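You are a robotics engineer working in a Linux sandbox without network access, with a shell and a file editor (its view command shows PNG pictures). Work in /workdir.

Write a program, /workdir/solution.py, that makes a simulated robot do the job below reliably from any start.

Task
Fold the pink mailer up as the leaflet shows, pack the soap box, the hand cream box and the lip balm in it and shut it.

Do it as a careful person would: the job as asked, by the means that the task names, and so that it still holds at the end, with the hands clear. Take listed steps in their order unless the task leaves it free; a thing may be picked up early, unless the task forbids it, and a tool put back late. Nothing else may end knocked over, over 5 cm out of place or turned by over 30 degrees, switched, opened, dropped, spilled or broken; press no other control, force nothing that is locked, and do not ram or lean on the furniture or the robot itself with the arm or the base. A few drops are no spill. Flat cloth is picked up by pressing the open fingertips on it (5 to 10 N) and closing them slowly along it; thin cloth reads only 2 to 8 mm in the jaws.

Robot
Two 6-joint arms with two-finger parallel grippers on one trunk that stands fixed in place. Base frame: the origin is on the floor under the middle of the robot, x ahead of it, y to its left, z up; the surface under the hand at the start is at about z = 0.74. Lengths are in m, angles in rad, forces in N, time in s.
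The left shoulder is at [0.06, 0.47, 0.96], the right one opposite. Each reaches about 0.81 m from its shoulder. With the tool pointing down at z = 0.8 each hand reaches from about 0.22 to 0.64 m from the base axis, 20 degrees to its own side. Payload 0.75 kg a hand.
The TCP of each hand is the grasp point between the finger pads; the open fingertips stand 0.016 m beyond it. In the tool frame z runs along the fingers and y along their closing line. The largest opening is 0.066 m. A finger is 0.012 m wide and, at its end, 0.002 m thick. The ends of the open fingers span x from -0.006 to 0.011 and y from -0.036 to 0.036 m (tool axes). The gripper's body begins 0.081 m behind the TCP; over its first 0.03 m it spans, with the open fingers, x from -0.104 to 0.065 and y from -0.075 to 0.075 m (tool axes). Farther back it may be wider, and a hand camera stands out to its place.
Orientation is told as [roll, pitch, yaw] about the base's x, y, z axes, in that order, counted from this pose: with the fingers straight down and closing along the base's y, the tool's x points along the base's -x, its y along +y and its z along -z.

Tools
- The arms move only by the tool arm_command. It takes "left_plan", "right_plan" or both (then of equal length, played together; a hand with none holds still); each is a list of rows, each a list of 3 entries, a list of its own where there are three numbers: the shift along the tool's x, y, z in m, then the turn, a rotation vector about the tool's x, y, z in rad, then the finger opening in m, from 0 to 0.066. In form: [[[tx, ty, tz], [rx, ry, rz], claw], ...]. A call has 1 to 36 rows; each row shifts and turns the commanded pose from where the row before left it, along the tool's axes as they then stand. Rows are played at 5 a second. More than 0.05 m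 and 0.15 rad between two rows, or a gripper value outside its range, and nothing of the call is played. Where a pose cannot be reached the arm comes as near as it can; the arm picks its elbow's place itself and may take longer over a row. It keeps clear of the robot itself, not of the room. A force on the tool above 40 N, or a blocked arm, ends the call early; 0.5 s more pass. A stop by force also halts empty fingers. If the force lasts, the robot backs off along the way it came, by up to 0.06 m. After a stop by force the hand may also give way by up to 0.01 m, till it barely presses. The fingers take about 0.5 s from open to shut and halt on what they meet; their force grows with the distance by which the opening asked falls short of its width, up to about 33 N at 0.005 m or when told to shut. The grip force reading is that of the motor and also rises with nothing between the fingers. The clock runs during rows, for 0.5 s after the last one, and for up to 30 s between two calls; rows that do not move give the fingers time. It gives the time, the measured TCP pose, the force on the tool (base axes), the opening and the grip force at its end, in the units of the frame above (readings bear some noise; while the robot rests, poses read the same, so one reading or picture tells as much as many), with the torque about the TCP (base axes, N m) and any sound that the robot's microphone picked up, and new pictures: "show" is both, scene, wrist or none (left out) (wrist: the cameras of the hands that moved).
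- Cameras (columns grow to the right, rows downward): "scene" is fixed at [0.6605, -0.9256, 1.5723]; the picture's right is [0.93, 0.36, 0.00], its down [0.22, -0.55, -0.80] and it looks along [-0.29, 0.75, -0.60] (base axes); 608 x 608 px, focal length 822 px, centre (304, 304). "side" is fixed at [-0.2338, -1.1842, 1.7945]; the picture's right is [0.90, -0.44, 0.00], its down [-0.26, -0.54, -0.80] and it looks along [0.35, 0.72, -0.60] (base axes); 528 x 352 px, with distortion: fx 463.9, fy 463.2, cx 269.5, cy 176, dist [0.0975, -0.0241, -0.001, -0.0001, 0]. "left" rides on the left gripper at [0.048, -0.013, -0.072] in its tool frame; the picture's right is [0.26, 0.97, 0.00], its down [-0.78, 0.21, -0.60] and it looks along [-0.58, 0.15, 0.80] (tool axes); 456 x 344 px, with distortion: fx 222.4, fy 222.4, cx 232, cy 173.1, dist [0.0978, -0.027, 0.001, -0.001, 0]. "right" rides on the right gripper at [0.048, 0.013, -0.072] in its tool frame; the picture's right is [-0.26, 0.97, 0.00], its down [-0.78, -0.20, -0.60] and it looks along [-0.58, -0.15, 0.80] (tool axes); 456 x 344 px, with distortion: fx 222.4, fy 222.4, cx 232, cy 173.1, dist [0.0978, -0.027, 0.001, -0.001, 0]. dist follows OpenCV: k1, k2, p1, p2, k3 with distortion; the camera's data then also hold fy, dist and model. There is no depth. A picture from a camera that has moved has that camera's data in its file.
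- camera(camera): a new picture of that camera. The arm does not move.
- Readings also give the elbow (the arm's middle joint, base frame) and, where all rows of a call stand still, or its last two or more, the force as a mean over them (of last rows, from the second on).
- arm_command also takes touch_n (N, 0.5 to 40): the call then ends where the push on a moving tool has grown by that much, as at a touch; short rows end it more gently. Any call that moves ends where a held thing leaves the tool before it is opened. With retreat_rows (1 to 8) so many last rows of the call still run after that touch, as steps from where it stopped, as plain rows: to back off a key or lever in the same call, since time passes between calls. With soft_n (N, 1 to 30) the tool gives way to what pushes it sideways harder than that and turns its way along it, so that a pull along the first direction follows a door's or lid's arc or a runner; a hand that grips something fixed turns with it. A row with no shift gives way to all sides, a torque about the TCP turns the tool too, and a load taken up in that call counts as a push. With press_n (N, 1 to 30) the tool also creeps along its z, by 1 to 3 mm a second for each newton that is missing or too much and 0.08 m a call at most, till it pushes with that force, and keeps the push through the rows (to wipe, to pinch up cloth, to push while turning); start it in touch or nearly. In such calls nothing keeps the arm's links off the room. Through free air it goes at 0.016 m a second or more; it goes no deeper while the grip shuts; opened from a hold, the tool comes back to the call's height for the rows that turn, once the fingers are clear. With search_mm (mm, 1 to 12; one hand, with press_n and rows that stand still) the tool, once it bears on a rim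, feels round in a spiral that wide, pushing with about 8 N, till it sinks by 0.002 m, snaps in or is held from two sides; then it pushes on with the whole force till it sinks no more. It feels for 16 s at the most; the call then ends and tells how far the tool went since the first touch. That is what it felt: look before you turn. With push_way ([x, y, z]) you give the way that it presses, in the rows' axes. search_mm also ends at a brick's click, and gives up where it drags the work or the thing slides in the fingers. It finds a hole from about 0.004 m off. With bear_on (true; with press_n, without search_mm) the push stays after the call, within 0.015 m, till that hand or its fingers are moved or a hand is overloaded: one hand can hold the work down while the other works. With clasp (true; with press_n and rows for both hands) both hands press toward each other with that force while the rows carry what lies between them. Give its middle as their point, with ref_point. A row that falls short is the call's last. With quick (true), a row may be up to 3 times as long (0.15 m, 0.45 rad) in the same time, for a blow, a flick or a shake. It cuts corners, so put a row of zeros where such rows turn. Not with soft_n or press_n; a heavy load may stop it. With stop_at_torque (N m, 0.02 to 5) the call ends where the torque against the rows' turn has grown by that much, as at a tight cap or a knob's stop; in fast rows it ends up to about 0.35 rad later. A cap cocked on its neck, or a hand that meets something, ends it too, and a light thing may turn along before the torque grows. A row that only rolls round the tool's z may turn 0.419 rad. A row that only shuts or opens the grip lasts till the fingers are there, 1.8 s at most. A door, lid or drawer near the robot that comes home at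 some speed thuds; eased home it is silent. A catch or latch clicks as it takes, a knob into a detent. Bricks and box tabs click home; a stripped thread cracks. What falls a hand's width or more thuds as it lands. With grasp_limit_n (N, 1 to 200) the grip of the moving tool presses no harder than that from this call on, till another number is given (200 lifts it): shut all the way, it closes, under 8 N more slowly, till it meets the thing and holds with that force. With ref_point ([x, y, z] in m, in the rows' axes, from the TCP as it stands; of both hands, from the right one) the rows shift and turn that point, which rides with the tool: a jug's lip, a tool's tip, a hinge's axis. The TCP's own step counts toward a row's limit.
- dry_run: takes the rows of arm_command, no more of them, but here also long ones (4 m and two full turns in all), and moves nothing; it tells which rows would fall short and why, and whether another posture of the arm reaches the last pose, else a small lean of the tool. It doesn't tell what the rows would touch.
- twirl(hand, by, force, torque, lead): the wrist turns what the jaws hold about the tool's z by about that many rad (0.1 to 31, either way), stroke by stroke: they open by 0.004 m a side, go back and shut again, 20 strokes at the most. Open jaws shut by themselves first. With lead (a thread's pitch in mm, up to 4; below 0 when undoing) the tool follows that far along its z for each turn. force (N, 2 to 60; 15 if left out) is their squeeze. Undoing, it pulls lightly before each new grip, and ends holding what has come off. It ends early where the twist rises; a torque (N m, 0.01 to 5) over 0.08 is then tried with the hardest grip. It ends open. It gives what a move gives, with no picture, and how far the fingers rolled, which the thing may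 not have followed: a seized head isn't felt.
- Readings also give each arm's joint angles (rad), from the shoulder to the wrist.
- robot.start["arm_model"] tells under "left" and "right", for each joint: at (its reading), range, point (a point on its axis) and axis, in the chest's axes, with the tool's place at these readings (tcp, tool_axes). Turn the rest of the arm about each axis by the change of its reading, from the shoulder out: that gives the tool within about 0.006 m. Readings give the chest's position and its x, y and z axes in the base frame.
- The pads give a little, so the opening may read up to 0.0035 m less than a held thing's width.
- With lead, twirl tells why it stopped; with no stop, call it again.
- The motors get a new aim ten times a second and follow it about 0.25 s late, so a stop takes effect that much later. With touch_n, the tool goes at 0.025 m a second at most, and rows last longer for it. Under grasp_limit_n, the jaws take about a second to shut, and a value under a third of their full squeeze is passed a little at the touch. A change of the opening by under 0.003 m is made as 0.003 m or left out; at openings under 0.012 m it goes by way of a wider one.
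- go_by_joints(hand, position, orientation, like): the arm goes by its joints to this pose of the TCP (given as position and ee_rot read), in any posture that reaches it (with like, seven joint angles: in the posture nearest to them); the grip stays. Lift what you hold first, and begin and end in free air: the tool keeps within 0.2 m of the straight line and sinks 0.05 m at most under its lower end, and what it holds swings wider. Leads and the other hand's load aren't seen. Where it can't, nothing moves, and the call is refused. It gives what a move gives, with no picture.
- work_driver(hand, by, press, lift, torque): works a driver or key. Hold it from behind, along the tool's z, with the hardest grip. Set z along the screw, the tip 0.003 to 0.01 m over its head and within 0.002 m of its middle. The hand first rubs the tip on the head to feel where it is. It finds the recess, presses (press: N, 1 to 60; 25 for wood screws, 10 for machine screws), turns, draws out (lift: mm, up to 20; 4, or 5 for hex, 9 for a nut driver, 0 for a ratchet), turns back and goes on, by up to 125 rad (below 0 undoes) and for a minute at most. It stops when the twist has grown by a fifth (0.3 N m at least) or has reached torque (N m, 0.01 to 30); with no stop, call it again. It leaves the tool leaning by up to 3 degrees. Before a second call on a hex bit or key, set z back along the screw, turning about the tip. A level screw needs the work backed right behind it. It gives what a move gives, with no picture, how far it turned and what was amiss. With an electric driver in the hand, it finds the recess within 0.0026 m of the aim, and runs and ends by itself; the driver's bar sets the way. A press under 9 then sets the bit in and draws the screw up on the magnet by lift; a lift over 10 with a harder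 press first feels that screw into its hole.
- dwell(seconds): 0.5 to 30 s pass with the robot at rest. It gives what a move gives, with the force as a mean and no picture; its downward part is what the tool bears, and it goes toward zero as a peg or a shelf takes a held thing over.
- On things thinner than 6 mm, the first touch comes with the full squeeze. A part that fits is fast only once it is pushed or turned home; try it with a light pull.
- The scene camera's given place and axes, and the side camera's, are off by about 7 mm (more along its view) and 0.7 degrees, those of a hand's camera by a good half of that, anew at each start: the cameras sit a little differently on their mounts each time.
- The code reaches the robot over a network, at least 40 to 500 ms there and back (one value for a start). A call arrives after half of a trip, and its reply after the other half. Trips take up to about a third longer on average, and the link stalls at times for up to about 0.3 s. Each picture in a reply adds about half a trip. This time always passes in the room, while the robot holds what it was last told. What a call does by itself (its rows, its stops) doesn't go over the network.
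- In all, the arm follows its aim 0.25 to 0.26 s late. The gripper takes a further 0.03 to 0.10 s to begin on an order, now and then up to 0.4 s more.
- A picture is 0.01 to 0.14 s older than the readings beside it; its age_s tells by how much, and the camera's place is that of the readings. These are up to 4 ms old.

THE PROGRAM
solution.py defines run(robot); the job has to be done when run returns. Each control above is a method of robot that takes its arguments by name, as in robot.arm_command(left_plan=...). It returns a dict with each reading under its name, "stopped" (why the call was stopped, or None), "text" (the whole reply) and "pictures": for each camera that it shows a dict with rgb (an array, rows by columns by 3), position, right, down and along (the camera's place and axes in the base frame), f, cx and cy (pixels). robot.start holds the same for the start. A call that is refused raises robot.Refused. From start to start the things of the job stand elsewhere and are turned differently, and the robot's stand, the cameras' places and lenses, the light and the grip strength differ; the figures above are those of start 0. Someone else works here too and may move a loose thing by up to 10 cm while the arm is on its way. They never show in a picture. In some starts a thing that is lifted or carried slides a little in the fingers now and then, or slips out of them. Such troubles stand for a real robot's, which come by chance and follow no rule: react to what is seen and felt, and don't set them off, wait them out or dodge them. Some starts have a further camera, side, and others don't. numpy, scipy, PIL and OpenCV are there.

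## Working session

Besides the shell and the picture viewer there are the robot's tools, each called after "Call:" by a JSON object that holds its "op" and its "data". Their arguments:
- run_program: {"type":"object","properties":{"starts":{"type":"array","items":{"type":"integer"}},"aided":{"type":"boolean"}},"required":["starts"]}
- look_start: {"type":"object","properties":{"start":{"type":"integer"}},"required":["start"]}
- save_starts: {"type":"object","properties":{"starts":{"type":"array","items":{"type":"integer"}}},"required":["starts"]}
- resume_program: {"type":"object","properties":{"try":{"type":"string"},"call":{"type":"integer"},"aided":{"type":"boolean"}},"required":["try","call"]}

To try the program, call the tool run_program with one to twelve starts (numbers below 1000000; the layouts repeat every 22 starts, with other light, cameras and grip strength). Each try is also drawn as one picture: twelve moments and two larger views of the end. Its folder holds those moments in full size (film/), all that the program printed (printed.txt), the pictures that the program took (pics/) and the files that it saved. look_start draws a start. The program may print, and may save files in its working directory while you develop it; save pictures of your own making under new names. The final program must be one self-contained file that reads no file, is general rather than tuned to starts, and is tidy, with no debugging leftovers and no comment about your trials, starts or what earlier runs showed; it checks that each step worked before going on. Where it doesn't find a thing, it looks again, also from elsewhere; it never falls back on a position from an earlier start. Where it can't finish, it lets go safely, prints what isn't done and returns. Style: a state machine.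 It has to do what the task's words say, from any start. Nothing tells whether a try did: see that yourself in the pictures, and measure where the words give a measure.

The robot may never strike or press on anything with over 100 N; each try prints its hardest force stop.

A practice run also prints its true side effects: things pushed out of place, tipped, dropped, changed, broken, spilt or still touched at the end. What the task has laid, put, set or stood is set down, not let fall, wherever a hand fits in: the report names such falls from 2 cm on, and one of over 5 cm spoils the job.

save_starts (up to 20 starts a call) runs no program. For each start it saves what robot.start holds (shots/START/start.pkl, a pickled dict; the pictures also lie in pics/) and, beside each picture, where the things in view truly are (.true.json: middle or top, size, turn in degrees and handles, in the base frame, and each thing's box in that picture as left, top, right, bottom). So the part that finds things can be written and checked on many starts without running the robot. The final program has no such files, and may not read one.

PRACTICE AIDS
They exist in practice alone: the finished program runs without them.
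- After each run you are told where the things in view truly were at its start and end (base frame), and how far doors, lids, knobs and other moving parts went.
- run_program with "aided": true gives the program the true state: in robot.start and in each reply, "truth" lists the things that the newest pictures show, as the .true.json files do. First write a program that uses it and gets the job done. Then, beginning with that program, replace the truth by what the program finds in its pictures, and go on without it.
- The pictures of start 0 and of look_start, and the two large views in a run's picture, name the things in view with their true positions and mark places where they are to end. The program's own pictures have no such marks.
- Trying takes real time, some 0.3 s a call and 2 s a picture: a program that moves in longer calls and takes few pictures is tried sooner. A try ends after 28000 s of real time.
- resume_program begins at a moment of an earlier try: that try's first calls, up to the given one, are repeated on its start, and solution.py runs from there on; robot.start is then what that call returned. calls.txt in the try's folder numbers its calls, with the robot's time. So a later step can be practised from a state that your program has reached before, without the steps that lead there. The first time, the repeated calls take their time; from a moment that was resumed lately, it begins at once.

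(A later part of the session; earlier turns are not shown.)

```bash
cd /workdir && cat src/d_arm.py src/f_job.py
```

```text
# ---------------------------------------------------------------- the arms

OPEN = 0.066
JOINTS = [0, 1, 3, 4, 5, 6]
STIFFNESS = vec(90, 230, 250, 45, 85, 15)


def tool_axes(toward_wrist, closing):
    """The tool's axes, from the direction of the wrist as seen from the fingertips and the rough closing line."""
    z = -unit(toward_wrist)
    x = unit(np.cross(closing, z))
    return np.column_stack([x, np.cross(z, x), z])


class Aim(NamedTuple):
    """A true pose of a hand, told by a fingertip: that on the tool's +y or -y side, or (0) the point between them.

    push is the force (N, base axes) that the fingertip is to exert there.
    """
    point: np.ndarray
    axes: np.ndarray
    gap: float
    finger: int = 0
    push: np.ndarray = vec(0, 0, 0)

    @property
    def tcp(self):
        return self.point - self.axes @ vec(0.004, self.finger * self.gap / 2, 0.016)

    def told_by(self, finger):
        return self._replace(point=self.point + self.axes[:, 1] * (finger - self.finger) * self.gap / 2, finger=finger)

    def shifted(self, shift):
        return self._replace(point=self.point + shift)

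    def toward(self, other, share):
        start = self.told_by(other.finger)
        return Aim(start.point + (other.point - start.point) * share,
                   turn(rotvec_of(other.axes @ start.axes.T) * share) @ start.axes,
                   start.gap + (other.gap - start.gap) * share, other.finger,
                   start.push + (other.push - start.push) * share)


class Arm:
    """One arm: its kinematics, the errors of its readings, and the lead that makes up for its joints' friction."""

    def __init__(self, hand, start):
        self.hand, self.side = hand, SIDE[hand]
        model = start['arm_model'][hand]
        chest, frame = np.array(start['chest position']), np.array(start['chest axes'])
        self.rest = np.array(model['at'])[JOINTS]
        self.limits = np.array(model['range'])[JOINTS].T
        self.pivots = chest + np.array(model['point'])[JOINTS] @ frame
        self.hinges = np.array([unit(axis) for axis in np.array(model['axis'])[JOINTS] @ frame])
        self.rest_tcp = chest + np.array(model['tcp']) @ frame
        self.rest_axes = Rotation.from_matrix((np.array(model['tool_axes']) @ frame).T).as_matrix()
        self.offsets, self.calibrated, self.mount = np.zeros(6), np.zeros(6), np.zeros(6)
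        self.band, self.sag = np.radians([0.3, 0.6, 0.5, 0.35, 0.3, 0.4]), np.zeros(6)
        self.note(start)
        self.halt(self.gap)

    def note(self, reply):
        self.joints = np.array(reply[f'{self.hand}_joint angles'])[JOINTS]
        self.gap = float(np.clip(reply[f'{self.hand}_finger_gap'], 0, OPEN))
        self.force = np.array(reply[f'{self.hand}_wrist_force'])

    def halt(self, gap):
        """Takes the pose that is read for the one that was commanded."""
        self.sent, self.wanted = self.joints.copy(), self.joints.copy()
        self.drift, self.trim, self.load = np.zeros(6), np.zeros(6), np.zeros(6)
        self.aim = self.where()._replace(gap=gap)

    def set_offsets(self, offsets):
        """Takes new errors for the joints' readings; the hand stays where it is."""
        self.offsets = offsets
        self.aim = self.pose_at(self.wanted, self.aim.gap).told_by(self.aim.finger)._replace(push=self.aim.push)

    def forward(self, joints):
        """The TCP's place and axes, and their Jacobian."""
        R, t, hinges, pivots = np.eye(3), np.zeros(3), [], []
        for hinge, pivot, angle in zip(self.hinges, self.pivots, joints - self.rest):
            hinges.append(R @ hinge)
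            pivots.append(R @ pivot + t)
            step = turn(hinges[-1] * angle)
            R, t = step @ R, step @ (t - pivots[-1]) + pivots[-1]
        tcp = R @ self.rest_tcp + t
        return tcp, R @ self.rest_axes, np.hstack([np.cross(hinges, tcp - np.array(pivots)), hinges]).T

    def inverse(self, aim, joints):
        """The readings, near the given ones, at which the hand truly stands at the aim, or as near as it comes."""
        low, high = self.limits + vec(0.05, -0.05)[:, None]
        low[2] = 0.3
        for _ in range(12):
            tcp, axes, jacobian = self.forward(joints + self.offsets)
            scale = vec(1, 1, 1, 0.1, 0.1, 0.1)
            miss, jacobian = np.r_[aim.tcp - tcp, rotvec_of(aim.axes @ axes.T)] * scale, jacobian * scale[:, None]
            if np.linalg.norm(miss) < 1e-4:
                break
            step = np.linalg.solve(jacobian.T @ jacobian + 2e-5 * np.eye(6), jacobian.T @ miss)
            if joints[2] + step[2] < low[2]:
                jacobian[:, 2] = 0
                step = np.linalg.solve(jacobian.T @ jacobian + 2e-4 * np.eye(6), jacobian.T @ miss)
            joints = np.clip(joints + step, low, high)
        return joints

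    def pose_at(self, joints, gap):
        tcp, axes, _ = self.forward(joints + self.offsets)
        return Aim(tcp + axes @ vec(0.004, 0, 0.016), axes, gap)

    def miss(self, aim, joints):
        """How far (m) the hand stands from the aim at these readings; a turn counts as its arc at 0.1 m."""
        pose = self.pose_at(joints, aim.gap)
        return np.linalg.norm(pose.tcp - aim.tcp) + 0.1 * np.linalg.norm(rotvec_of(pose.axes @ aim.axes.T))

    def posture(self, aim):
        """The readings that reach the aim with the wrist bent the usual way."""
        found = []
        for roll in 0, -2, 2:
            joints = np.r_[self.rest[:5], roll]
            start = self.pose_at(joints, aim.gap)
            for share in np.linspace(0.2, 1, 5):
                joints = self.inverse(start.toward(aim, share), joints)
            if joints[4] < 0:
                joints[3:] = joints[3] - np.copysign(np.pi, joints[3]), -joints[4], joints[5] - np.copysign(np.pi, joints[5])
                joints = self.inverse(aim, joints)
            found.append(joints)
            if self.miss(aim, joints) < 0.001:
                break
        return min(found, key=lambda joints: self.miss(aim, joints))

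    def route(self, aims):
        """Fills in aims between the given ones where the hand has to turn far, so that its wrist can follow."""
        last, joints, out = self.aim, self.wanted, []
        for aim in aims:
            goal = self.posture(aim)
            count = int(np.abs(goal - joints)[3:].max() / 0.4) + 1
            for share in np.linspace(0, 1, count + 1)[1:-1]:
                out.append(last.told_by(0).toward(aim.told_by(0), share)._replace(
                    axes=self.forward(joints + (goal - joints) * share + self.offsets)[1]))
            out.append(aim)
            last, joints = aim, goal
        return out

    def where(self, finger=0):
        """Where the hand truly is."""
        return self.pose_at(self.joints, self.gap).told_by(finger)

    def lag(self):
        """From the hand to its aim."""
        return self.aim.tcp - self.where().tcp

    def command(self, aim):
        """Carries the command on to the aim; gives the joint angles and the opening to ask for."""
        joints = self.inverse(aim, self.wanted)
        load = self.forward(joints)[2].T @ np.r_[aim.push, np.cross(aim.point - aim.tcp, aim.push)] / STIFFNESS
        self.drift = np.clip(self.drift + (joints + load - self.wanted - self.load) / np.radians(0.15), -1, 1)
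        self.trim *= np.exp(-np.abs(joints - self.wanted) / 0.05)
        self.aim, self.wanted, self.load = aim, joints, load
        return joints + load + self.sag + self.band * self.drift + self.trim, float(np.clip(aim.gap, 0, OPEN))

    def row(self, joints):
        """The shift and the turn from the last command to these joint angles."""
        before, axes, _ = self.forward(self.sent)
        after, new_axes, _ = self.forward(joints)
        return (after - before) @ axes, rotvec_of(axes.T @ new_axes)

    def learn_friction(self):
        """After a move through free air: how far the joints trail."""
        miss = np.clip(self.wanted + self.trim - self.joints, -0.01, 0.01) * (np.abs(self.drift) > 0.99)
        self.sag += 0.1 * miss
        self.band = np.clip(self.band + 0.15 * miss * self.drift, 0.002, 0.03)

    def correct(self):
        """Sets the next row to take up what is left between the hand and its aim."""
        miss = self.wanted - self.joints
        way = np.where(np.abs(miss) > np.radians(0.06), np.sign(miss), 0)
        self.trim += np.where(way * self.drift > 0.99, miss, 0)
        self.drift = np.where(way != 0, way, self.drift)


class Blocked(Exception):
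    """A hand was stopped on its way."""


class Hands:
    """Moves the two arms along straight lines between aims."""

    def __init__(self, robot):
        self.robot = robot
        self.left, self.right = Arm('left', robot.start), Arm('right', robot.start)
        self.reply = robot.start
        self.clicks = 0

    def other(self, arm):
        return self.right if arm is self.left else self.left

    def note(self, reply):
        self.reply = reply
        self.clicks += 'click' in reply['text']
        self.left.note(reply)
        self.right.note(reply)

    @staticmethod
    def add_rows(rows, commands):
        """Adds the row, or as many as its length needs, that takes each arm to its command."""
        steps = [arm.row(joints) for arm, (joints, _) in commands.items()]
        count = 1 + int(max(max(np.linalg.norm(shift) / 0.045, np.linalg.norm(turned) / 0.135) for shift, turned in steps))
        for arm, (joints, gap) in commands.items():
            for between in np.linspace(arm.sent, joints, count + 1)[1:]:
                shift, turned = arm.row(between)
                rows[arm].append([shift.tolist(), turned.tolist(), gap])
                arm.sent = between

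    def play(self, paths, step=0.03, rest=0, **options):
        """Takes each arm through its aims, side by side, by at most step (m) a row; rest rows stand still."""
        stages = [dict(zip(paths, aims)) for aims in zip(*paths.values())]
        rows = {arm: [] for arm in paths}
        for stage in stages:
            starts = {arm: arm.aim.told_by(aim.finger) for arm, aim in stage.items()}
            count = int(np.ceil(max(max(np.linalg.norm(aim.point - starts[arm].point) / step,
                                        np.linalg.norm(aim.tcp - starts[arm].tcp) / 0.033,
                                        np.linalg.norm(aim.push - starts[arm].push) / 6,
                                        np.linalg.norm(rotvec_of(aim.axes.T @ starts[arm].axes)) / 0.1, 1)
                                    for arm, aim in stage.items()) - 1e-6))
            for i in range(1, count + 1):
                self.add_rows(rows, {arm: arm.command(starts[arm].toward(aim, i / count)) for arm, aim in stage.items()})
        for arm, plan in rows.items():
            plan += [[[0, 0, 0], [0, 0, 0], plan[-1][2]]] * rest
        length = len(next(iter(rows.values())))
        for first in range(0, length, 36):
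            plans = {f'{arm.hand}_plan': plan[first:first + 36] for arm, plan in rows.items()}
            now = {name: value for name, value in options.items() if name != 'show' or first + 36 >= length}
            self.note(self.robot.arm_command(**plans, **now))
            trouble = self.reply['stopped'] or 'out of reach' in self.reply['text'] and 'a hand cannot get there'
            if trouble:
                for arm in paths:
                    arm.halt(plans[f'{arm.hand}_plan'][-1][2])
                raise Blocked(trouble)

    def go(self, arm, *aims, **options):
        self.play({arm: aims}, **options)

    def travel(self, arm, *aims, **options):
        """A move that ends in free air."""
        self.go(arm, *arm.route(aims), **options)
        arm.learn_friction()

    def settle(self, arm, tolerance=0.0012):
        """Brings a hand in free air to within the tolerance of its aim."""
        for _ in range(4):
            if np.linalg.norm(arm.lag()) < tolerance:
                break
            arm.correct()
            self.go(arm, arm.aim)

    def wait(self, seconds):
        self.note(self.robot.dwell(seconds=seconds))
# ---------------------------------------------------------------- the job

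class Job:
    def __init__(self, robot):
        self.robot = robot
        self.hands = Hands(robot)
        self.eyes = Eyes(robot, self.hands)
        self.left, self.right = self.hands.left, self.hands.right
        self.mailer = None

    def at(self, place, wrist, closing, gap=OPEN, finger=0, push=(0, 0, 0)):
        """An aim told in the mailer's frame (mm)."""
        return Aim(self.mailer.point(*place), self.mailer.axes @ tool_axes(wrist, closing), gap, finger,
                   self.mailer.axes @ push)

    def parked(self, arm):
        return Aim(vec(0.32, 0.3 * arm.side, 0.98), DOWN, OPEN)

    def survey(self):
        self.mailer = search_blank([View(picture) for picture in self.robot.start['pictures'].values()])
        self.hands.play({arm: [self.parked(arm)] for arm in (self.left, self.right)})
        views = self.eyes.from_room()
        x, y = self.mailer.x, self.mailer.y
        for arm in (self.left, self.right):
            s = arm.side
            for (u, v, w), wrist, closing in (((30, 150, 170), (0.4, 0.1, 1), (0, 1, 0)),
                                              ((-20, 90, 130), (0.1, 0.6, 1), (0, 1, 0)),
                                              ((0, 90, 150), (-0.3, 0.1, 1), (s, 0, 0)),
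                                              ((60, 170, 170), (0.1, 0.2, 1), (s, 0, 0))):
                axes = tool_axes(vec(1, s, 1) * wrist, closing)
                self.hands.travel(arm, Aim(vec(x, y, TABLE) + vec(u, s * v, w) / 1000, axes, OPEN))
                views.append(self.eyes.from_hand(arm))
            self.hands.travel(arm, self.parked(arm))
        self.mailer = self.eyes.calibrate(views, self.mailer)
        return views

    def on(self, panel, folds, place, wrist, closing, gap, finger=0, push=(0, 0, 0)):
        """An aim that rides on a panel: told on the flat blank, from the card's middle plane (mm)."""
        R, t = self.mailer.folded(folds).frames()[panel]
        return Aim(R @ place / 1000 + t, R @ tool_axes(wrist, closing), gap, finger, R @ push)

    def bear(self, arm, push):
        """Aims at where the fingertip has got to, so that it exerts just the given force (mailer's axes)."""
        self.hands.go(arm, arm.aim._replace(point=arm.where(arm.aim.finger).point, push=self.mailer.axes @ push))

    def land(self, arm, aim, force):
        """Lowers a fingertip onto the surface at the aim and presses on it."""
        self.hands.travel(arm, aim.shifted(vec(0, 0, 0.008)), step=0.02)
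        self.hands.settle(arm, 0.002)
        self.hands.go(arm, aim._replace(push=vec(0, 0, -5)), step=0.004)
        self.bear(arm, (0, 0, -force))

    def hold(self, arm, u, v, wrist, closing, force, brace=(0, 0)):
        aim = self.at((u, v, CARD), wrist, closing, 0)
        self.hands.travel(arm, arm.aim.shifted(vec(0, 0, 0.04)), aim.shifted(vec(0, 0, 0.05)))
        self.land(arm, aim, force)
        if any(brace):
            self.hands.go(arm, arm.aim._replace(push=self.mailer.axes @ vec(*brace, -force)))

    def let_go(self, arm, height=0.04):
        self.hands.go(arm, arm.aim._replace(push=vec(0, 0, 0)), arm.aim._replace(push=vec(0, 0, 0)).shifted(vec(0, 0, height)), step=0.015)

    def lift_edge(self, arm, edge, inward, width, closing, angle, lean=(0, 0, 0), force=11):
        """Lifts a flat flap by the friction of a fingertip on its edge, so that its crease keeps it off the table."""
        inward, up = vec(*inward, 0), vec(0, 0, 1)
        finger = -int(np.sign(np.dot(closing, inward)))
        wrist = up - 0.33 * inward + lean
        start = self.at(vec(*edge, 0.5) - 8 * inward, wrist, closing, OPEN, finger)
        self.hands.travel(arm, start.shifted(vec(0, 0, 0.05)))
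        self.land(arm, start, 2.5)
        st(self, 'landed', arm)
        height = self.mailer.local(arm.aim.point)[2]
        self.hands.go(arm, *[self.at(vec(*edge, height) + depth * inward, wrist, closing, OPEN, finger, push * inward - 3 * up)
                             for depth, push in ((0, 0), (2, force / 2), (2, force))], step=0.003, rest=1)
        st(self, 'at edge', arm)
        hinge = self.mailer.local(arm.where(finger).point) + width * inward
        self.hands.go(arm, *[self.at(hinge + width * (up * np.sin(a) - inward * np.cos(a)) + 5 * up, wrist, closing, OPEN, finger,
                                     force * inward * np.cos(a / 1.3)) for a in np.radians(np.linspace(0, angle, 8))], step=0.005)
        st(self, 'lifted', arm)
        truth(self, (arm.hand,))
        away = arm.where(finger).shifted(self.mailer.axes @ (0.01 * up - 0.012 * inward))
        self.hands.go(arm, away, away.shifted(self.mailer.axes @ (-0.03 * inward)), step=0.015)

    def viewpoint(self, arm, target, toward_camera, distance):
        """The aim at which a hand's camera looks at the target (mailer's frame, mm), with the fingers below it."""
        along = -self.mailer.axes @ unit(toward_camera)
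        down = unit(vec(0, 0, -1) + along * along[2])
        position, axes = self.eyes.in_tool[arm]
        tool = np.column_stack([np.cross(-down, along), -down, along]) @ axes.T
        tcp = self.mailer.point(*target) - along * distance / 1000 - tool @ position
        return Aim(tcp + tool @ vec(0.004, 0, 0.016), tool, OPEN)

    def look(self, arms=(), slack=0.01, **folds):
        views = self.eyes.from_room() + [self.eyes.from_hand(arm) for arm in arms]
        self.mailer, fit = self.eyes.track(views, self.mailer, slack, {name.replace('_', ' '): spread for name, spread in folds.items()})
        seen(self, fit, views)
        return fit

    def on_wing(self, state, grip, gap, push=(0, 0, 0), off=0):
        (back, lid, wing), (place, slant, finger) = state, grip
        aim = self.on('left wing', {'back': back, 'lid': lid, 'left wing': wing}, (place, 98, -1.5 - off), (slant, 1, 0),
                      (0, 0, -finger), gap, finger)
        return aim._replace(push=self.mailer.axes @ push)

    def lift_wing(self):
        L, R = self.left, self.right
        self.hold(R, 150, -50, (-0.35, -0.45, 1), (1, -0.8, 0), 24)
        self.lift_edge(L, (184, 140.5), (0, -1), 53, (0, 1, 0), 50)
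        self.mailer = self.mailer.folded({'left wing': 24})
        self.let_go(R)
        self.look([L], 0.003, left_wing=(0, 50))

    def pinch_wing(self, grip, angle):
        L, folds, (place, slant, _) = self.left, self.mailer.folds, grip
        state = folds['back'], folds['lid'], angle
        under = self.on_wing(state, grip, OPEN, off=2)
        outside = under._replace(point=self.on('left wing', {'left wing': 0}, (place + 25 * slant, 152, 3), (0, 1, 0), (0, 0, 1), 0).point)
        if folds['back'] > 20:
            outside = outside.shifted(self.mailer.frames()['lid'][0] @ vec(0, 0, -0.012))
        self.hands.travel(L, outside.shifted(vec(0, 0.02, 0.05)), outside)
        self.hands.settle(L, 0.002)
        self.hands.go(L, under, step=0.01)
        self.hands.go(L, *[self.on_wing(state, grip, gap, off=4) for gap in (0.05, 0.035, 0.02, 0.014)])
        self.hands.settle(L, 0.002)
        st(self, 'ready', L)
        self.hands.go(L, self.on_wing(state, grip, 0), rest=3)
        st(self, 'pinched', L)
        self.grip = grip

    def bend_wing(self, *states, step=0.01):
        self.hands.go(self.left, *[self.on_wing(state[:3], self.grip, 0, (-state[3], 0, -state[4])) for state in states], step=step)
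        self.mailer = self.mailer.folded(dict(zip(('back', 'lid', 'left wing'), states[-1])))
        st(self, f'{states[-1]}', self.left)
        truth(self, ('scene', 'right'))

    def carry(self, x, y, yaw):
        start, aims = self.mailer, []
        state = [start.folds[name] for name in ('back', 'lid', 'left wing')]
        for share in np.linspace(0, 1, 6)[1:]:
            self.mailer = start.moved(*(vec(x - start.x, y - start.y, yaw - start.yaw) * share))
            aims.append(self.on_wing(state, self.grip, 0).shifted(vec(0, 0, 0.004)))
        self.hands.go(self.left, *aims, step=0.012)
        truth(self)

    def drop_wing(self):
        L = self.left
        self.hands.go(L, L.aim.told_by(0)._replace(gap=0.03), rest=2)
        self.hands.go(L, L.aim.shifted(-0.075 * L.aim.axes[:, 2]))

    def raise_back(self):
        L, R = self.left, self.right
        self.hold(R, -10, -125, (-0.1, -0.45, 1), (0, 1, 0), 24)
        self.pinch_wing((172, 0.2, 1), 58)
        self.bend_wing((15, 0, 50, 0, 0), (30, 3, 42, 0, 0), (45, 6, 30, 0, 1), (60, 8, 22, 0, 3), (75, 8, 10, 0, 4), (88, 8, 0, 0, 5))
        self.hands.wait(3)
        self.bend_wing((75, 5, 5, 0, 3), (60, 2, 10, 0, 0), (45, 0, 10, 0, 0))
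        self.let_go(R, 0.08)
        self.carry(0.395, 0, 0)
        self.drop_wing()
        self.look_around(0.02, back=(10, 70), lid=(-10, 10), left_wing=(0, 30))

    def fold_back(self):
        L, R = self.left, self.right
        self.hold(R, -35, 10, (-0.8, -0.15, 1), (-0.87, 0.5, 0), 24)
        self.pinch_wing((145, 0.7, -1), 25)
        self.bend_wing((60, -5, 20, 1, 0), (75, -12, 15, 2, 2), (90, -18, 10, 3, 4), (105, -22, 5, 3, 6), (118, -24, 0, 2, 9))
        held = R.aim._replace(push=vec(0, 0, 0))
        way_out = [held.shifted(self.mailer.axes @ shift) for shift in (vec(-0.015, -0.01, 0.025), vec(-0.05, -0.03, 0.05))]
        self.hands.go(R, held, *way_out)
        self.bend_wing((130, -24, 0, 1, 9), (145, -24, 0, 1, 9))
        self.hands.wait(15)
        self.bend_wing((130, -24, 0, 1, 9), (116, -24, 0, 2, 9))
        self.hands.go(R, way_out[0])
        self.land(R, held, 24)
        self.bend_wing((105, -22, 0, 2, 5), (92, -14, 5, 1, 1), (81, -4, 10, 0, 0))
        self.hands.go(R, held, *way_out)

    def look_around(self, slack, **folds):
        for arm in self.left, self.right:
            self.hands.travel(arm, self.viewpoint(arm, (20, 0, 30), (-0.3, arm.side, 1.1), 330))
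        return self.look([self.left, self.right], slack, **folds)

    def against(self, panel, folds, place, wrist, closing, gap, finger=0, force=0, off=0):
        """An aim with a fingertip on a panel's outer face (place on the flat blank, mm), which pushes square to it."""
        R, t = self.mailer.folded(folds).frames()[panel]
        return Aim(R @ vec(*place, -CARD / 2 - off) / 1000 + t, self.mailer.axes @ tool_axes(wrist, closing), gap, finger, R[:, 2] * force)

    def front_aim(self, angle, force):
        lean = np.interp(angle, (30, 60, 100, 142), (0.42, 0.33, 0.33, 0.55))
        edge = angle < 72
        aim = self.against('front', {'front': angle}, (-119 if edge else -106, 80), (-lean, -0.15, 1), (-1, 0, 0),
                           np.interp(angle, (20, 70), (OPEN, 0.032)), 1, force)
        return aim.shifted(aim.axes[:, 2] * 0.014 * edge)

    def rocked(self, aim, angle):
        pivot, rock = self.mailer.point(HALF_DEPTH, 0, 0), turn(self.mailer.axes[:, 1] * np.radians(angle))
        return aim._replace(point=pivot + rock @ (aim.point - pivot), axes=rock @ aim.axes)

    def prop_front(self):
        L, R = self.left, self.right
        level = L.aim.shifted(vec(0, 0, 0.001))
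        self.hands.go(L, self.rocked(level, 20), step=0.005)
        truth(self)
        prop = self.at((-111, 80, 1), (-0.42, -0.15, 1), (-1, 0, 0), OPEN, 1)
        outside = prop.shifted(self.mailer.axes @ vec(-0.016, 0, 0.006))
        self.hands.travel(R, outside.shifted(vec(0, 0, 0.07)), outside)
        self.hands.settle(R, 0.002)
        self.hands.go(R, prop.shifted(vec(0, 0, 0.003)), prop._replace(push=vec(0, 0, -5)), step=0.004)
        self.bear(R, (0, 0, -6))
        st(self, 'prop', R)
        self.hands.go(L, self.rocked(level, 9), step=0.004)
        truth(self)
        self.drop_wing()
        truth(self)

    def sweep_front(self, *steps):
        L, R = self.left, self.right
        aims = [self.front_aim(a, f) for a, f in steps]
        self.hands.play({R: aims, L: [L.aim._replace(push=vec(*-0.6 * aim.push[:2], -22)) for aim in aims]}, step=0.008)
        st(self, f'front {steps[-1]}', R)
        truth(self)

    def fold_front(self):
        L, R = self.left, self.right
        self.hold(L, -5, 150, (-0.06, 0.54, 1), (0, 1, 0), 22)
        truth(self)
        self.sweep_front((14, 5), (30, 6), (45, 6))
        self.sweep_front((60, 6), (75, 6), (90, 7), (108, 8))
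        self.sweep_front((120, 8), (132, 9), (142, 10))
        self.hands.wait(15)
        self.sweep_front((130, 7), (115, 4), (100, 2), (85, 0), (74, 0))
        self.mailer = self.mailer.folded({'front': 82})
        self.let_go(R, 0.06)
        self.let_go(L, 0.06)
        self.look_around(0.01, front=(0, 100), back=(70, 90), lid=(-20, 10), left_wing=(0, 30))
```

```bash
cd /workdir && cat src/c_vision.py src/e_eyes.py harness.py solution.py
```

```text
# ---------------------------------------------------------------- pictures

class View:
    """A picture with its camera, and maps of its colours that do not depend on the light."""

    def __init__(self, picture):
        self.rgb = np.asarray(picture['rgb'])
        axes = np.array([picture['right'], picture['down'], picture['along']], float).T
        self.given = self.pose = np.array(picture['position'], float), Rotation.from_matrix(axes).as_matrix()
        self.focal = vec(picture['f'], picture.get('fy', picture['f']))
        self.centre = vec(picture['cx'], picture['cy'])
        self.dist = np.array(picture.get('dist', np.zeros(5)), float)
        smooth = cv2.GaussianBlur(self.rgb.astype(np.float32), (0, 0), 0.7)
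        logs = np.log(smooth + 6)
        self.bright = smooth.max(axis=2) / np.percentile(smooth.max(axis=2), 90)
        self.dark = self.bright < 0.3
        magenta = logs[..., 0] + logs[..., 2] - 2 * logs[..., 1]
        warm = logs[..., 0] - logs[..., 2]
        grey = (self.bright > 0.55) & (np.abs(magenta) < 0.2) & (np.abs(warm) < 0.4)
        if grey.sum() > 500:
            magenta, warm = magenta - np.median(magenta[grey]), warm - np.median(warm[grey])
        self.magenta, self.warm = magenta, warm
        self.tints = {'mailer': np.clip(magenta / 0.38, 0, 1)}

    def project(self, points, pose=None):
        position, axes = pose or self.pose
        q = (points - position) @ axes
        depth = np.maximum(q[..., 2], 1e-3)
        x, y = q[..., 0] / depth, q[..., 1] / depth
        k1, k2, p1, p2, k3 = self.dist
        r2 = np.minimum(x * x + y * y, 2.5)
        gain = 1 + r2 * (k1 + r2 * (k2 + r2 * k3))
        lens = np.stack([x * gain + (2 * p1 * x * y + p2 * (r2 + 2 * x * x)) * (r2 < 2.5),
                         y * gain + (2 * p2 * x * y + p1 * (r2 + 2 * y * y)) * (r2 < 2.5)], -1)
        return np.clip(lens * self.focal + self.centre, -2e4, 2e4)

    def inside(self, pixels, margin=0):
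        rows, cols = self.dark.shape
        return ((pixels[..., 0] >= margin) & (pixels[..., 0] <= cols - 1 - margin)
                & (pixels[..., 1] >= margin) & (pixels[..., 1] <= rows - 1 - margin))

    def normals(self, points, ways, pose):
        """Pixels of points on lines, and the lines' normals in the picture."""
        pixels = self.project(points, pose)
        along = self.project(points + 0.001 * ways, pose) - pixels
        return pixels, along[:, ::-1] * [1, -1] / (np.linalg.norm(along, axis=1, keepdims=True) + 1e-9)

    def silhouette(self, plates, pose=None, scale=1):
        position, axes = pose or self.pose
        mask = np.zeros(np.multiply(self.dark.shape, scale), np.uint8)
        for plate, R, t in plates:
            sides = np.roll(plate.outline, -1, axis=0) - plate.outline
            dense = (plate.outline[:, None] + sides[:, None] * np.linspace(0, 1, 8, endpoint=False)[:, None])
            for layer in np.linspace(-1, 1, 3 + round(plate.half[2] / 0.0006) // 4 * 4):
                points = (dense.reshape(-1, 3) + layer * plate.half) @ R.T + t
                points = points[(points - position) @ axes[:, 2] > 0.01]
                if len(points) > 2:
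                    pixels = (self.project(points, pose) + 0.5) * scale - 0.5
                    cv2.fillPoly(mask, [np.round(pixels * 8).astype(np.int32)], 1, shift=3)
        return mask


def sample(image, pixels):
    grid = np.asarray(pixels, np.float32)
    flat = grid.reshape(-1, grid.shape[-2], 2)
    values = cv2.remap(np.asarray(image, np.float32), flat, None, cv2.INTER_LINEAR, borderMode=cv2.BORDER_REPLICATE)
    return values.reshape(grid.shape[:-1])


def nudged(pose, change):
    return pose[0] + change[:3], turn(change[3:6]) @ pose[1]


def find_steps(view, tint, blind, pixels, normals, reach):
    """Along each normal, the nearest place where the tint falls away. Gives which were found, and their pixels."""
    steps = np.arange(-reach - 4, reach + 4.1)
    line = pixels[:, None] + steps[:, None] * normals[:, None]
    values, hidden = sample(tint, line), (sample(blind, line) > 0.5) | ~view.inside(line)

    def mean(profile, shifts):
        return sum(profile[:, 4 + k:len(steps) - 4 + k] for k in shifts) / len(shifts)

    drop = mean(values, (-3, -2, -1)) - mean(values, (1, 2, 3))
    usable = (mean(hidden * 1.0, (-4, -3, 3, 4)) == 0) & (drop > 0.45)
    score = np.where(usable, drop - 0.3 * np.abs(steps[4:-4]) / max(reach, 6), -1)
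    best, rows = score.argmax(1), np.arange(len(pixels))
    window = values[rows[:, None], best[:, None] + np.arange(1, 8)]
    high, low = window[:, :2].mean(1), window[:, -2:].mean(1)
    share = np.clip((window - low[:, None]) / np.maximum(high - low, 0.2)[:, None], 0, 1)
    return score[rows, best] > 0, pixels + (steps[best + 4] + share.sum(1) - 3.5)[:, None] * normals


def robust_step(residuals, p, sigmas, reach):
    """One Gauss-Newton step on residuals in pixels, with Gaussian priors about zero.

    Gives the new parameters, their covariance and the number of residuals that agree with them.
    """
    r = residuals(p)
    jacobian = np.stack([(residuals(p + step * 0.01) - r) / 0.01 for step in np.diag(sigmas)], 1)
    move = np.zeros(len(p))
    for scale in (reach / 2, reach / 3, reach / 4, reach / 5):
        weights = 0.3 / (1 + ((r + jacobian @ move) / max(scale, 0.8)) ** 2) ** 2 / max(scale, 1)
        normal = jacobian.T @ (jacobian * weights[:, None]) + np.eye(len(p))
        move = -np.linalg.solve(normal, jacobian.T @ (weights * r) + p / sigmas)
    agree = int((np.abs(r + jacobian @ move) < 1.5).sum())
    return p + move * sigmas, np.linalg.inv(normal) * np.outer(sigmas, sigmas), agree


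def rim_points(thing):
    return np.vstack([plate.rim @ R.T + t for plate, R, t in thing.plates()])


def match_outline(view, thing, pose, reach):
    """Pairs the silhouette of a thing with the picture's edges.

    Gives the indices of the rim points, their outward normals, the pixels found and the number of points in sight.
    """
    plates, points = thing.plates(), rim_points(thing)
    pixels, normals = view.normals(points, np.vstack([plate.ways @ R.T for plate, R, _ in plates]), pose)
    across = pixels[:, None] + vec(-3, -1, 1, 3)[:, None] * normals[:, None]
    cover = sample(view.silhouette(plates, pose, 2), (across + 0.5) * 2 - 0.5) > 0.5
    outward = cover[:, :2].all(1) & ~cover[:, 2:].any(1)
    inward = cover[:, 2:].all(1) & ~cover[:, :2].any(1)
    normals[inward] *= -1
    index = np.flatnonzero((outward | inward) & view.inside(pixels, 4) & ((points - pose[0]) @ pose[1][:, 2] > 0.02))
    if len(index) == 0:
        return index, normals[index], pixels[index], 0
    found, edges = find_steps(view, view.tints[thing.name], view.dark, pixels[index], normals[index], reach)
    in_sight = int((sample(view.dark, across[index]) < 0.5).all(1).sum())
    return index[found], normals[index][found], edges[found], in_sight


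class Fit(NamedTuple):
    values: np.ndarray
    covariance: np.ndarray
    agree: int      # points of the silhouette that lie on an edge
    share: float    # their share of those in sight


def refine(views, state_of, sigmas, reaches=(24, 16, 10, 6, 4, 3)):
    """Fits parameters so that a thing's silhouette meets the pictures'.

    state_of(parameters) gives the thing and one camera pose for each view.
    """
    sigmas = np.asarray(sigmas, float)
    fit = Fit(np.zeros(len(sigmas)), np.diag(sigmas ** 2), 0, 0.0)
    for reach in reaches:
        thing, poses = state_of(fit.values)
        matches = [match_outline(view, thing, pose, reach) for view, pose in zip(views, poses)]

        def residuals(p):
            model, cameras = state_of(p)
            points = rim_points(model)
            return np.concatenate([((view.project(points[index], pose) - edges) * normals).sum(1)
                                   for view, pose, (index, normals, edges, _) in zip(views, cameras, matches)])

        if sum(len(match[0]) for match in matches) >= 8:
            values, covariance, agree = robust_step(residuals, fit.values, sigmas, reach)
            fit = Fit(values, covariance, agree, agree / max(sum(match[3] for match in matches), 1))
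    return fit


def overlap(views, thing):
    """How well a thing's silhouette covers its colour in the views, and nothing else."""
    return sum(((2 * view.tints[thing.name] - 1) * ~view.dark)[view.silhouette(thing.plates()) > 0].sum() for view in views)


def fit_mount(view, pose, gap):
    """How a hand camera sits off its given pose (tool frame), from the outline of the fingertips; None if unseen."""
    lines = (((18.6, 8.8, -20), (11.5, -1.4, 11), 14), ((7, 0, 16), (1.2, 0, 16), 6), ((-1.3, 0, 13), (-6.9, 0, -20), 14))
    points = np.vstack([(np.linspace(a, b, n) + vec(0, gap * 500, 0)) * vec(1, s, 1) / 1000
                        for s in (1, -1) for a, b, n in lines])
    ways = np.vstack([[-s * unit(np.subtract(b, a) * vec(1, s, 1))] * n for s in (1, -1) for a, b, n in lines])
    black = np.clip((0.6 - view.bright) / 0.45, 0, 1)
    sigmas, mount, agree = vec(0.003, 0.003, 0.004, 0.007, 0.007, 0.007), np.zeros(6), 0
    for reach in (24, 18, 12, 8, 5, 3):
        pixels, normals = view.normals(points, ways, nudged(pose, mount))
        found, edges = find_steps(view, black, black < 0, pixels, normals, reach)
        mount, _, agree = robust_step(lambda p: ((view.project(points, nudged(pose, p)) - edges) * normals).sum(1)[found],
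                                      mount, sigmas, reach)
    return mount if agree > 0.8 * len(points) else None


def table_grid(height, cell):
    x, y = np.meshgrid(np.arange(0.0, 0.85, cell), np.arange(-0.6, 0.6, cell), indexing='ij')
    return np.stack([x, y, np.full_like(x, TABLE + height)], -1)


def search_blank(views):
    """The flat blank's rough place: where its outline best covers the pink that the views show on the table."""
    cell, reach = 0.005, 64
    grid = table_grid(CARD / 1000, cell)
    evidence = np.zeros(grid.shape[:2], np.float32)
    for view in views:
        pixels = view.project(grid)
        evidence += (2 * sample(view.tints['mailer'], pixels) - 1) * view.inside(pixels) * (1 - sample(view.dark, pixels))
    evidence = np.pad(np.clip(evidence, -1, 1), reach)
    best, blank = 0, None
    for yaw in range(-180, 180, 3):
        shape = np.zeros((2 * reach + 1, 2 * reach + 1), np.uint8)
        for plate, R, t in Mailer(0, 0, yaw).plates():
            cv2.fillPoly(shape, [np.round((plate.outline @ R.T + t)[:, 1::-1] / cell + reach).astype(np.int32)], 1)
        template = (2.0 * shape - cv2.dilate(shape, np.ones((13, 13)))).astype(np.float32)
        score = cv2.matchTemplate(evidence, template, cv2.TM_CCORR) / shape.sum()
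        if score.max() > best:
            best, blank = score.max(), Mailer(*grid[np.unravel_index(score.argmax(), score.shape)][:2], yaw)
    return blank if best > 0.6 else None
# ---------------------------------------------------------------- looking

PLAY = np.radians([0.15, 0.2, 0.2, 0.7, 0.5, 0.5])


class Eyes:
    """Takes pictures and keeps the cameras' true poses."""

    def __init__(self, robot, hands):
        self.robot, self.hands = robot, hands
        self.room = {name: None for name in ('scene', 'side') if name in robot.start['pictures']}
        self.in_tool = {}
        for arm in hands.left, hands.right:
            tcp, axes, _ = arm.forward(arm.joints)
            position, camera = View(robot.start['pictures'][arm.hand]).given
            self.in_tool[arm] = (position - tcp) @ axes, axes.T @ camera

    def from_room(self):
        views = []
        for name, pose in self.room.items():
            views.append(View(self.robot.camera(camera=name)['pictures'][name]))
            views[-1].name, views[-1].arm, views[-1].pose = name, None, pose or views[-1].given
        return views

    def from_hand(self, arm):
        reply = self.robot.camera(camera=arm.hand)
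        view = View(reply['pictures'][arm.hand])
        tcp, axes, _ = arm.forward(arm.joints)
        view.name, view.arm, view.joints, view.gap = arm.hand, arm, arm.joints, arm.gap
        view.in_tool = (view.given[0] - tcp) @ axes, axes.T @ view.given[1]
        view.pose = self.hand_camera(view, arm.offsets)
        return view

    @staticmethod
    def hand_camera(view, offsets):
        tcp, axes, _ = view.arm.forward(view.joints + offsets)
        position, turned = nudged(view.in_tool, view.arm.mount)
        return tcp + axes @ position, axes @ turned

    def calibrate(self, views, blank):
        """Measures the errors of arms and cameras against the flat blank. Gives the blank's place, or None."""
        arms = self.hands.left, self.hands.right
        for arm in arms:
            mounts = [fit_mount(view, view.in_tool, view.gap) for view in views if view.arm is arm]
            mounts = [mount for mount in mounts if mount is not None]
            if not mounts:
                return None
            arm.mount = np.median(mounts, axis=0)
        measured = []
        for view in views:
            rough = self.hand_camera(view, view.arm.offsets) if view.arm else view.given
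            sigmas = [0.012] * 3 + [0.05 if view.arm else 0.015] * 3
            reaches = (40, 30, 24, 16, 10, 6, 4, 3) if view.arm else (20, 14, 10, 6, 4, 3)
            fit = refine([view], lambda p: (blank, [nudged(rough, p)]), sigmas, reaches)
            if fit.share > 0.6 and fit.agree > 60:
                if view.arm:
                    tcp, _, jacobian = view.arm.forward(view.joints)
                    jacobian[:3] += np.cross(jacobian[3:].T, rough[0] - tcp).T
                    spread = (jacobian * PLAY ** 2) @ jacobian.T + np.diag([0.0007] * 3 + [0.002] * 3) ** 2
                else:
                    spread = np.diag([0.008] * 3 + [0.012] * 3) ** 2
                whiten = np.linalg.inv(np.linalg.cholesky(fit.covariance + spread))
                measured.append((view, nudged(rough, fit.values), whiten))
        if any(sum(view.arm is arm for view, _, _ in measured) < 3 for arm in arms):
            return None

        def carried(pose, change):
            return blank.origin + vec(*change[:2], 0) + rz(change[2]) @ (pose[0] - blank.origin), rz(change[2]) @ pose[1]

        def residuals(x):
            offsets = dict(zip(arms, (x[3:9], x[9:15])))
            out = [x[3:] / np.radians(2)]
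            for view, pose, whiten in measured:
                model = self.hand_camera(view, offsets[view.arm]) if view.arm else view.given
                seen = carried(pose, x)
                out.append(whiten @ np.r_[model[0] - seen[0], rotvec_of(model[1] @ seen[1].T)])
            for arm in arms:
                joints = np.mean([view.joints for view in views if view.arm is arm], axis=0)
                out.append(arm.forward(joints)[2][:3] @ offsets[arm] / 0.006)
            return np.concatenate(out)

        x = least_squares(residuals, np.zeros(15), loss='soft_l1', f_scale=2, x_scale='jac').x
        for arm, offsets in zip(arms, (x[3:9], x[9:15])):
            arm.calibrated = offsets
            arm.set_offsets(offsets)
        self.room.update({view.name: carried(pose, x) for view, pose, _ in measured if not view.arm})
        return blank.moved(*x[:3])

    def track(self, views, mailer, slack=0.01, folds=None):
        """Fits the mailer's place (known within slack, m) and the named folds (each known within a range of degrees)."""
        folds = folds or {}
        first = 3 + len(folds)
        for name, (low, high) in folds.items():
            if high - low > 30:
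                mailer = max((mailer.folded({name: angle}) for angle in np.arange(low, high + 1, 6.0)),
                             key=lambda guess: overlap(views, guess))

        def state_of(p):
            changes = p[first:].reshape(-1, 6)
            poses = [self.hand_camera(view, view.arm.calibrated + change) if view.arm else nudged(view.pose, change)
                     for view, change in zip(views, changes)]
            return mailer.moved(*p[:3]).folded({name: mailer.folds[name] + d for name, d in zip(folds, p[3:])}), poses

        sigmas = [slack, slack, slack * 400] + [min(10, (high - low) / 2) for low, high in folds.values()]
        for view in views:
            sigmas += list(PLAY) if view.arm else [0.001] * 6 if self.room[view.name] else [0.008] * 6
        fit = refine(views, state_of, sigmas, (30, 22, 16, 10, 6, 4, 3))
        found, poses = state_of(fit.values)
        for view, pose, change in zip(views, poses, fit.values[first:].reshape(-1, 6)):
            view.pose = pose
            if view.arm and fit.share > 0.6:
                view.arm.set_offsets(view.arm.calibrated + change)
        return found, fit
"""dev only: counts calls, logs, checkpoints, truth"""
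import sys,os,pickle,copy,time,numpy as np,cv2,glob
np.set_printoptions(precision=1,suppress=True,linewidth=220)
def log(*a):
    with open('log.txt','a') as f: print(*a,file=f)
class Spy:
    def __init__(s,robot,n=0): s.r=robot; s.n=n; s.start=robot.start; s.Refused=robot.Refused; s.last=robot.start; s.truth={}; s.all={}
    def __getstate__(s): return {'n':s.n}
    def __getattr__(s,k):
        if k.startswith('__') or k=='r': raise AttributeError(k)
        f=getattr(s.r,k)
        def g(**kw):
            r=f(**kw); s.n+=1; s.last=r
            if r.get('stopped'): log(f'  #{s.n} STOP',r['stopped'])
            for l in r['text'].split('\n'):
                if any(w in l for w in ('short','sound','click','heard')): log(f'  #{s.n} !',l[:200])
            if r.get('pictures'): s.truth={t['name']:t for t in r.get('truth') or []}
            if k!='camera': s.all={}
            if r.get('pictures'): s.all.update(s.truth)
            return r
        return g
def save(job,tag):
    pickle.dump(job,open(f'ck_{tag}.pkl','wb')); log(f'== checkpoint {tag} call {job.robot.n} t={job.hands.reply["time_s"]}')
def load(robot,run,tag):
    job=pickle.load(open(glob.glob(f'/workdir/runs/{run}*/ck_{tag}.pkl')[0],'rb')); job.robot.__init__(robot,job.robot.n); return job
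def short(n): return n.replace('pink mailer ','').replace('left ','L.').replace('right ','R.').replace(' wall','').replace('wall ','')
def truth(job,cams=('scene',)):
    T={}
    for c in cams: job.robot.camera(camera=c); T.update(job.robot.truth)
    m=T.get('pink mailer')
    log(f'  #{job.robot.n} T:',m and (m['centre'],round(m['yaw']+90),m['tilt']),', '.join(f"{short(n)} {t['now']:.0f}" for n,t in T.items() if abs(t.get('now',0))>0.9))
    return T
def st(job,tag,*arms):
    for a in arms:
        w=a.where(a.aim.finger); log(f'#{job.robot.n} {tag}',a.hand[0],'tip',job.mailer.local(w.point),'lag',a.lag()@job.mailer.axes*1000,'F',a.force,'gap %.1f'%(a.gap*1000))

NAMES={'front':'front wall','back':'back wall','lid':'lid','tuck':'tuck flap'}
for h in('left','right'):
    for a,b in(('front ear','front ear'),('back ear','back ear'),('outer','outer wall'),('top','wall top'),('inner','inner wall'),('wing','lid wing')): NAMES[f'{h} {a}']=f'{h} {b}'
def seen(job,fit,views):
    import lib
    T=job.robot.all; m=job.mailer; t=T.get('pink mailer'); s=''
    if t: s='err %.0f %.0f %.0f|'%((m.x-t['centre'][0])*1000,(m.y-t['centre'][1])*1000,m.yaw-t['yaw']-90)
    for n,v in m.folds.items():
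        t=T.get('pink mailer '+NAMES.get(n,'?'))
        if abs(v)>3 or t and abs(t['now'])>3: s+=f" {short(n)} {v:.0f}/"+(f"{t['now']:.0f}" if t else '?')
    log(f'  #{job.robot.n} SEEN %.3f %.3f %.0f share %.2f n %d'%(m.x,m.y,m.yaw,fit.share,fit.agree),s)
    ims=[]
    for v in views:
        im=np.ascontiguousarray(v.rgb[:,:,::-1]); k=2 if v.arm else 1.5; im=cv2.resize(im,None,fx=k,fy=k)
        for plate,R,t in m.plates():
            o=plate.outline; d=(o[:,None]+(np.roll(o,-1,0)-o)[:,None]*np.linspace(0,1,6)[:,None]).reshape(-1,3)
            cv2.polylines(im,[np.round(((v.project(d@R.T+t)+.5)*k-.5)*8).astype(np.int32)],True,(0,255,0),1,cv2.LINE_AA,3)
        cv2.imwrite(f'seen_{job.robot.n:03d}_{v.name}.jpg',im)
    pickle.dump((views,m,dict(T)),open(f'views_{job.robot.n:03d}.pkl','wb'))
import sys; sys.path.insert(0,'/workdir')
from lib import *
from harness import *
def run(robot):
    j=load(robot,'023','wing'); j.raise_back(); save(j,'raised'); j.fold_back(); save(j,'back'); j.prop_front(); save(j,'prop'); j.fold_front(); save(j,'front')
```

```bash
cd /workdir && cat dry.py clear.py t9.py t10.py last.sh; ls runs | tail -3; ls runs/033_start9 runs/033_start9/pics | head -50
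```

```text
"""offline: plays Job methods with a perfect arm; reports reach, joints, clearances"""
import lib,pickle,numpy as np,harness,inspect,clear
from lib import *
np.set_printoptions(precision=0,suppress=True,linewidth=220)
lib.st=lib.truth=lib.save=lib.seen=lambda *a,**k:None; lib.log=lambda *a:None
class Fake:
    def __init__(s,start): s.start=start
VERB=0; STATE={}; TRACE=[]; LIMIT=6
_folded=Mailer.folded; _init=Aim.__new__
def make(x=.39,y=0,yaw=0,folds=None,start=9):
    j=Job(Fake(pickle.load(open(f'/workdir/shots/{start}/start.pkl','rb')))); j.mailer=Mailer(x,y,yaw,folds); H=j.hands
    for name in('on','against'):
        if hasattr(j,name):
            def wrap(f):
                def g(panel,folds,*a,**k):
                    aim=f(panel,folds,*a,**k); STATE[id(aim.axes)]=(aim.axes,j.mailer.folded(folds),panel); return aim
                return g
            setattr(j,name,wrap(getattr(j,name)))
    def play(paths,step=.03,rest=0,**k):
        f=[x for x in inspect.stack()[1:] if x.function not in('go','travel','play','settle')][0]
        res={a:dict(miss=0,Q=[],C={}) for a in paths}
        for aims in zip(*paths.values()):
            a0={arm:arm.aim for arm in paths}
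            for i in range(1,5):
                for arm,aim in zip(paths,aims): arm.command(a0[arm].toward(aim,i/4))
                for arm,aim in zip(paths,aims):
                    r=res[arm]; r['Q'].append(arm.wanted); r['miss']=max(r['miss'],arm.miss(arm.aim,arm.wanted))
                    s=STATE.get(id(aim.axes))
                    if i==4 or (i==2 and not s):
                        m=s[1] if s else j.mailer; TRACE.append((f.function,arm.hand,arm.aim,m))
                        for kk,v in clear.clearances(arm.aim,m,H.other(arm).aim).items(): r['C'][kk]=min(v,r['C'].get(kk,999))
        for arm,r in res.items():
            arm.joints=arm.wanted.copy(); arm.gap=arm.aim.gap; Q=np.degrees(r['Q'])
            C={k:v for k,v in r['C'].items() if v<(LIMIT+8 if k.endswith(('hand','platform','table','caddy')) else LIMIT) and ('tip' not in k or v<-1 or 'hand' in k)}
            bad=r['miss']>.001 or np.abs(Q[:,4]).min()<14 or C
            if bad or VERB: print(f'{f.function}:{f.lineno}',arm.hand[0],'MISS %.0f'%(r['miss']*1e3) if r['miss']>.001 else '',Q[-1],'Q6 %.0f'%np.abs(Q[:,4]).min() if np.abs(Q[:,4]).min()<20 else '',harness.short(clear.worst(C,5,True)))
    H.play=play; H.wait=lambda s:None; H.settle=lambda *a,**k:None; j.look=lambda *a,**k:None
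    H.play({a:[j.parked(a)] for a in (j.left,j.right)})
    return j
"""dev only: clearances between gripper parts and the mailer, table, platform, other hand"""
import numpy as np,pickle,cv2
from lib import *
np.set_printoptions(precision=0,suppress=True,linewidth=220)
def _hex(c,n=(5,5,7)):
    c=np.array(c,float).reshape(2,2,2,3); out=[]
    for k,a in enumerate(np.linspace(0,1,n[2])):
        for i,b in enumerate(np.linspace(0,1,n[0])):
            for j,d in enumerate(np.linspace(0,1,n[1])):
                if k in(0,n[2]-1) or i in(0,n[0]-1) or j in(0,n[1]-1):
                    p=c[0]*(1-a)+c[1]*a; p=p[0]*(1-b)+p[1]*b; out.append(p[0]*(1-d)+p[1]*d)
    return np.array(out)
def _box(x,y,z,n=(6,6,4)): return _hex([(a,b,c) for c in z for a in x for b in y],n)
FING=_hex([(x,y,16) for x in(-1,9) for y in(0,2)]+[(x,y,-42) for x in(-28,22) for y in(0,24)],(5,3,13))
ROOT=_box((-28,22),(0,24),(-42,-66),(5,3,4))
FIX={'rail':_box((-32,25),(-75,75),(-66,-95),(6,14,4)),'cam':_box((25,65),(-30,30),(-70,-110),(5,6,5)),
     'brk':_box((-104,-32),(-22,22),(-92,-130),(8,5,5)),'wrist':_box((-32,32),(-35,35),(-95,-230),(6,6,12))}
def parts(aim):
    g=aim.gap*500; P={}
    for s,n in((1,'f+'),(-1,'f-')):
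        F=(np.vstack([FING,ROOT])+(0,g,0))*(1,s,1); P[n+'tip']=F[F[:,2]>4]; P[n]=F[F[:,2]<=4]
    P.update(FIX)
    return {k:v/1000@aim.axes.T+aim.tcp for k,v in P.items()}
def plate_dist(P,plate,R,t):
    q=(P-t)@R; o=plate.outline[:,:2]; e=np.roll(o,-1,0)-o; d=q[:,None,:2]-o
    s=np.clip((d*e).sum(-1)/(e*e).sum(-1),0,1); d2=np.linalg.norm(d-s[...,None]*e,axis=-1).min(1)
    cr=((o[:,1]>q[:,None,1])!=(np.roll(o,-1,0)[:,1]>q[:,None,1]))&(q[:,None,0]<o[:,0]+e[:,0]*(q[:,None,1]-o[:,1])/(e[:,1]+1e-12))
    d2=np.where(cr.sum(1)%2,0,d2); dz=np.abs(q[:,2])-plate.half[2]
    return np.where(d2>0,np.hypot(d2,np.maximum(dz,0)),dz)
def clearances(aim,mailer,other=None,skip=()):
    P=parts(aim); out={}
    for name,(R,t) in mailer.frames().items():
        for k,p in P.items():
            if (k,name) in skip or name in skip or k in skip: continue
            out[f'{k}|{name}']=plate_dist(p,PANELS[name][3],R,t).min()*1000
    for k,p in P.items():
        if 'tip' not in k and k not in('f+','f-'): out[f'{k}|table']=(p[:,2].min()-TABLE)*1000
        out[f'{k}|caddy']=np.max([np.abs(p[:,0]-.375)-.07,p[:,1]+.335,p[:,2]-TABLE-.15],axis=0).min()*1000
        out[f'{k}|platform']=np.maximum(p[:,0]-.18,p[:,2]-.83).min()*1000
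    if other is not None:
        from scipy.spatial import cKDTree
        O=cKDTree(np.vstack(list(parts(other).values())))
        for k,p in P.items(): out[f'{k}|hand']=O.query(p)[0].min()*1000
    return out
def worst(c,n=4,tips=False):
    return ', '.join(f'{k} {v:.0f}' for k,v in sorted(((k,v) for k,v in c.items() if tips or 'tip' not in k),key=lambda x:x[1])[:n])
def reach(arm,aim):
    q=arm.posture(aim); return np.degrees(q),round(1000*arm.miss(aim,q))

def best_pose(arm,make_aim,x0,scale,samples,skip=(),n=400,cap=25,seed=0):
    """random search of the parameters of make_aim for the largest clearance over samples [(mailer, other aim)]"""
    rng=np.random.default_rng(seed); q0=arm.posture(make_aim(np.array(x0,float)))
    def score(x):
        aim=make_aim(x); q=arm.inverse(aim,q0); C={}
        for m,o in samples:
            for k,v in clearances(aim,m,o,skip).items():
                if 'tip' not in k or 'hand' in k: C[k]=min(v-(8 if k.endswith(('hand','platform','table','caddy')) else 0),C.get(k,999))
        v=np.array(list(C.values()))
        return min(v.min(),cap)-0.05*np.clip(cap-v,0,None).sum()-3000*max(0,arm.miss(aim,q)-.0003)-max(0,22-abs(np.degrees(q[4])))-max(0,45-np.degrees(q[2]))*.3-.5*np.sum(((x-x0)/scale)**2),C,q
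    x=np.array(x0,float); x0=x.copy(); b=score(x)
    for i in range(n):
        y=x+rng.normal(size=len(x))*scale*(1-i/n)**2*(rng.random(len(x))<.6); s=score(y)
        if s[0]>b[0]: x,b=y,s
    print(np.round(x,2).tolist(),'score %.0f'%b[0],worst(b[1],5,True),np.degrees(b[2])); return x
import dry,clear,lib; from lib import *
j=dry.make(.342,folds={'left wing':24})
j.raise_back(); j.fold_back(); j.prop_front()
import dry,clear,lib; from lib import *
j=dry.make(folds={'back':80,'lid':-3,'left wing':15})
S=[(j.mailer,j.at((-119,-82,0),(-.3,-lib.PL,1),(1,0,0),OPEN,-1)),(j.mailer.folded({'front':55}),j.at((-92,-82,52),(-.3,-lib.PL,1),(1,0,0),OPEN,-1))]
S+=[(j.mailer.folded({'front':a}),j.front_aim(a,0)) for a in(90,115,142)]
for m,a in S: print(*clear.reach(j.right,a),clear.worst(clear.clearances(a,m),3))
for sp in (-90,-135,180,-45):
  clear.best_pose(j.left,lambda x:j.at((x[0],x[1],3),(x[2],x[3],1),(np.cos(np.radians(x[4])),np.sin(np.radians(x[4])),0),0),[30,-55,-.25,.25,sp],np.array([8,5,.15,.15,25]),S,skip=('base',),n=130,cap=12)
#!/bin/bash
# usage: last.sh [cols] [h] [n] [glob] -> log and montage of the last run's pictures
D=$(ls -dt runs/*/ | head -1); echo $D; cat $D/log.txt 2>/dev/null | cut -c1-220
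F=$(ls $D/${4:-pics/*scene.png} | grep -v /000_ | tail -${3:-12}); [ -n "$F" ] && python3 mont.py v/a.png ${1:-3} ${2:-400} $F
031_start9
032_start9
033_start9
runs/033_start9:
calls.txt
ck_back.pkl
ck_front.pkl
ck_prop.pkl
ck_raised.pkl
film
film.png
log.txt
pics
printed.txt
seen_074_left.jpg
seen_074_right.jpg
seen_074_scene.jpg
seen_074_side.jpg
seen_148_left.jpg
seen_148_right.jpg
seen_148_scene.jpg
seen_148_side.jpg
solution.py
views_074.pkl
views_148.pkl

runs/033_start9/pics:
049_left.json
049_left.png
073_scene.json
073_scene.png
074_right.json
074_right.png
078_scene.json
078_scene.png
079_right.json
079_right.png
082_scene.json
082_scene.png
088_scene.json
088_scene.png
089_side.json
089_side.png
090_left.json
090_left.png
091_right.json
091_right.png
114_scene.json
114_scene.png
115_right.json
115_right.png
118_scene.json
118_scene.png
```

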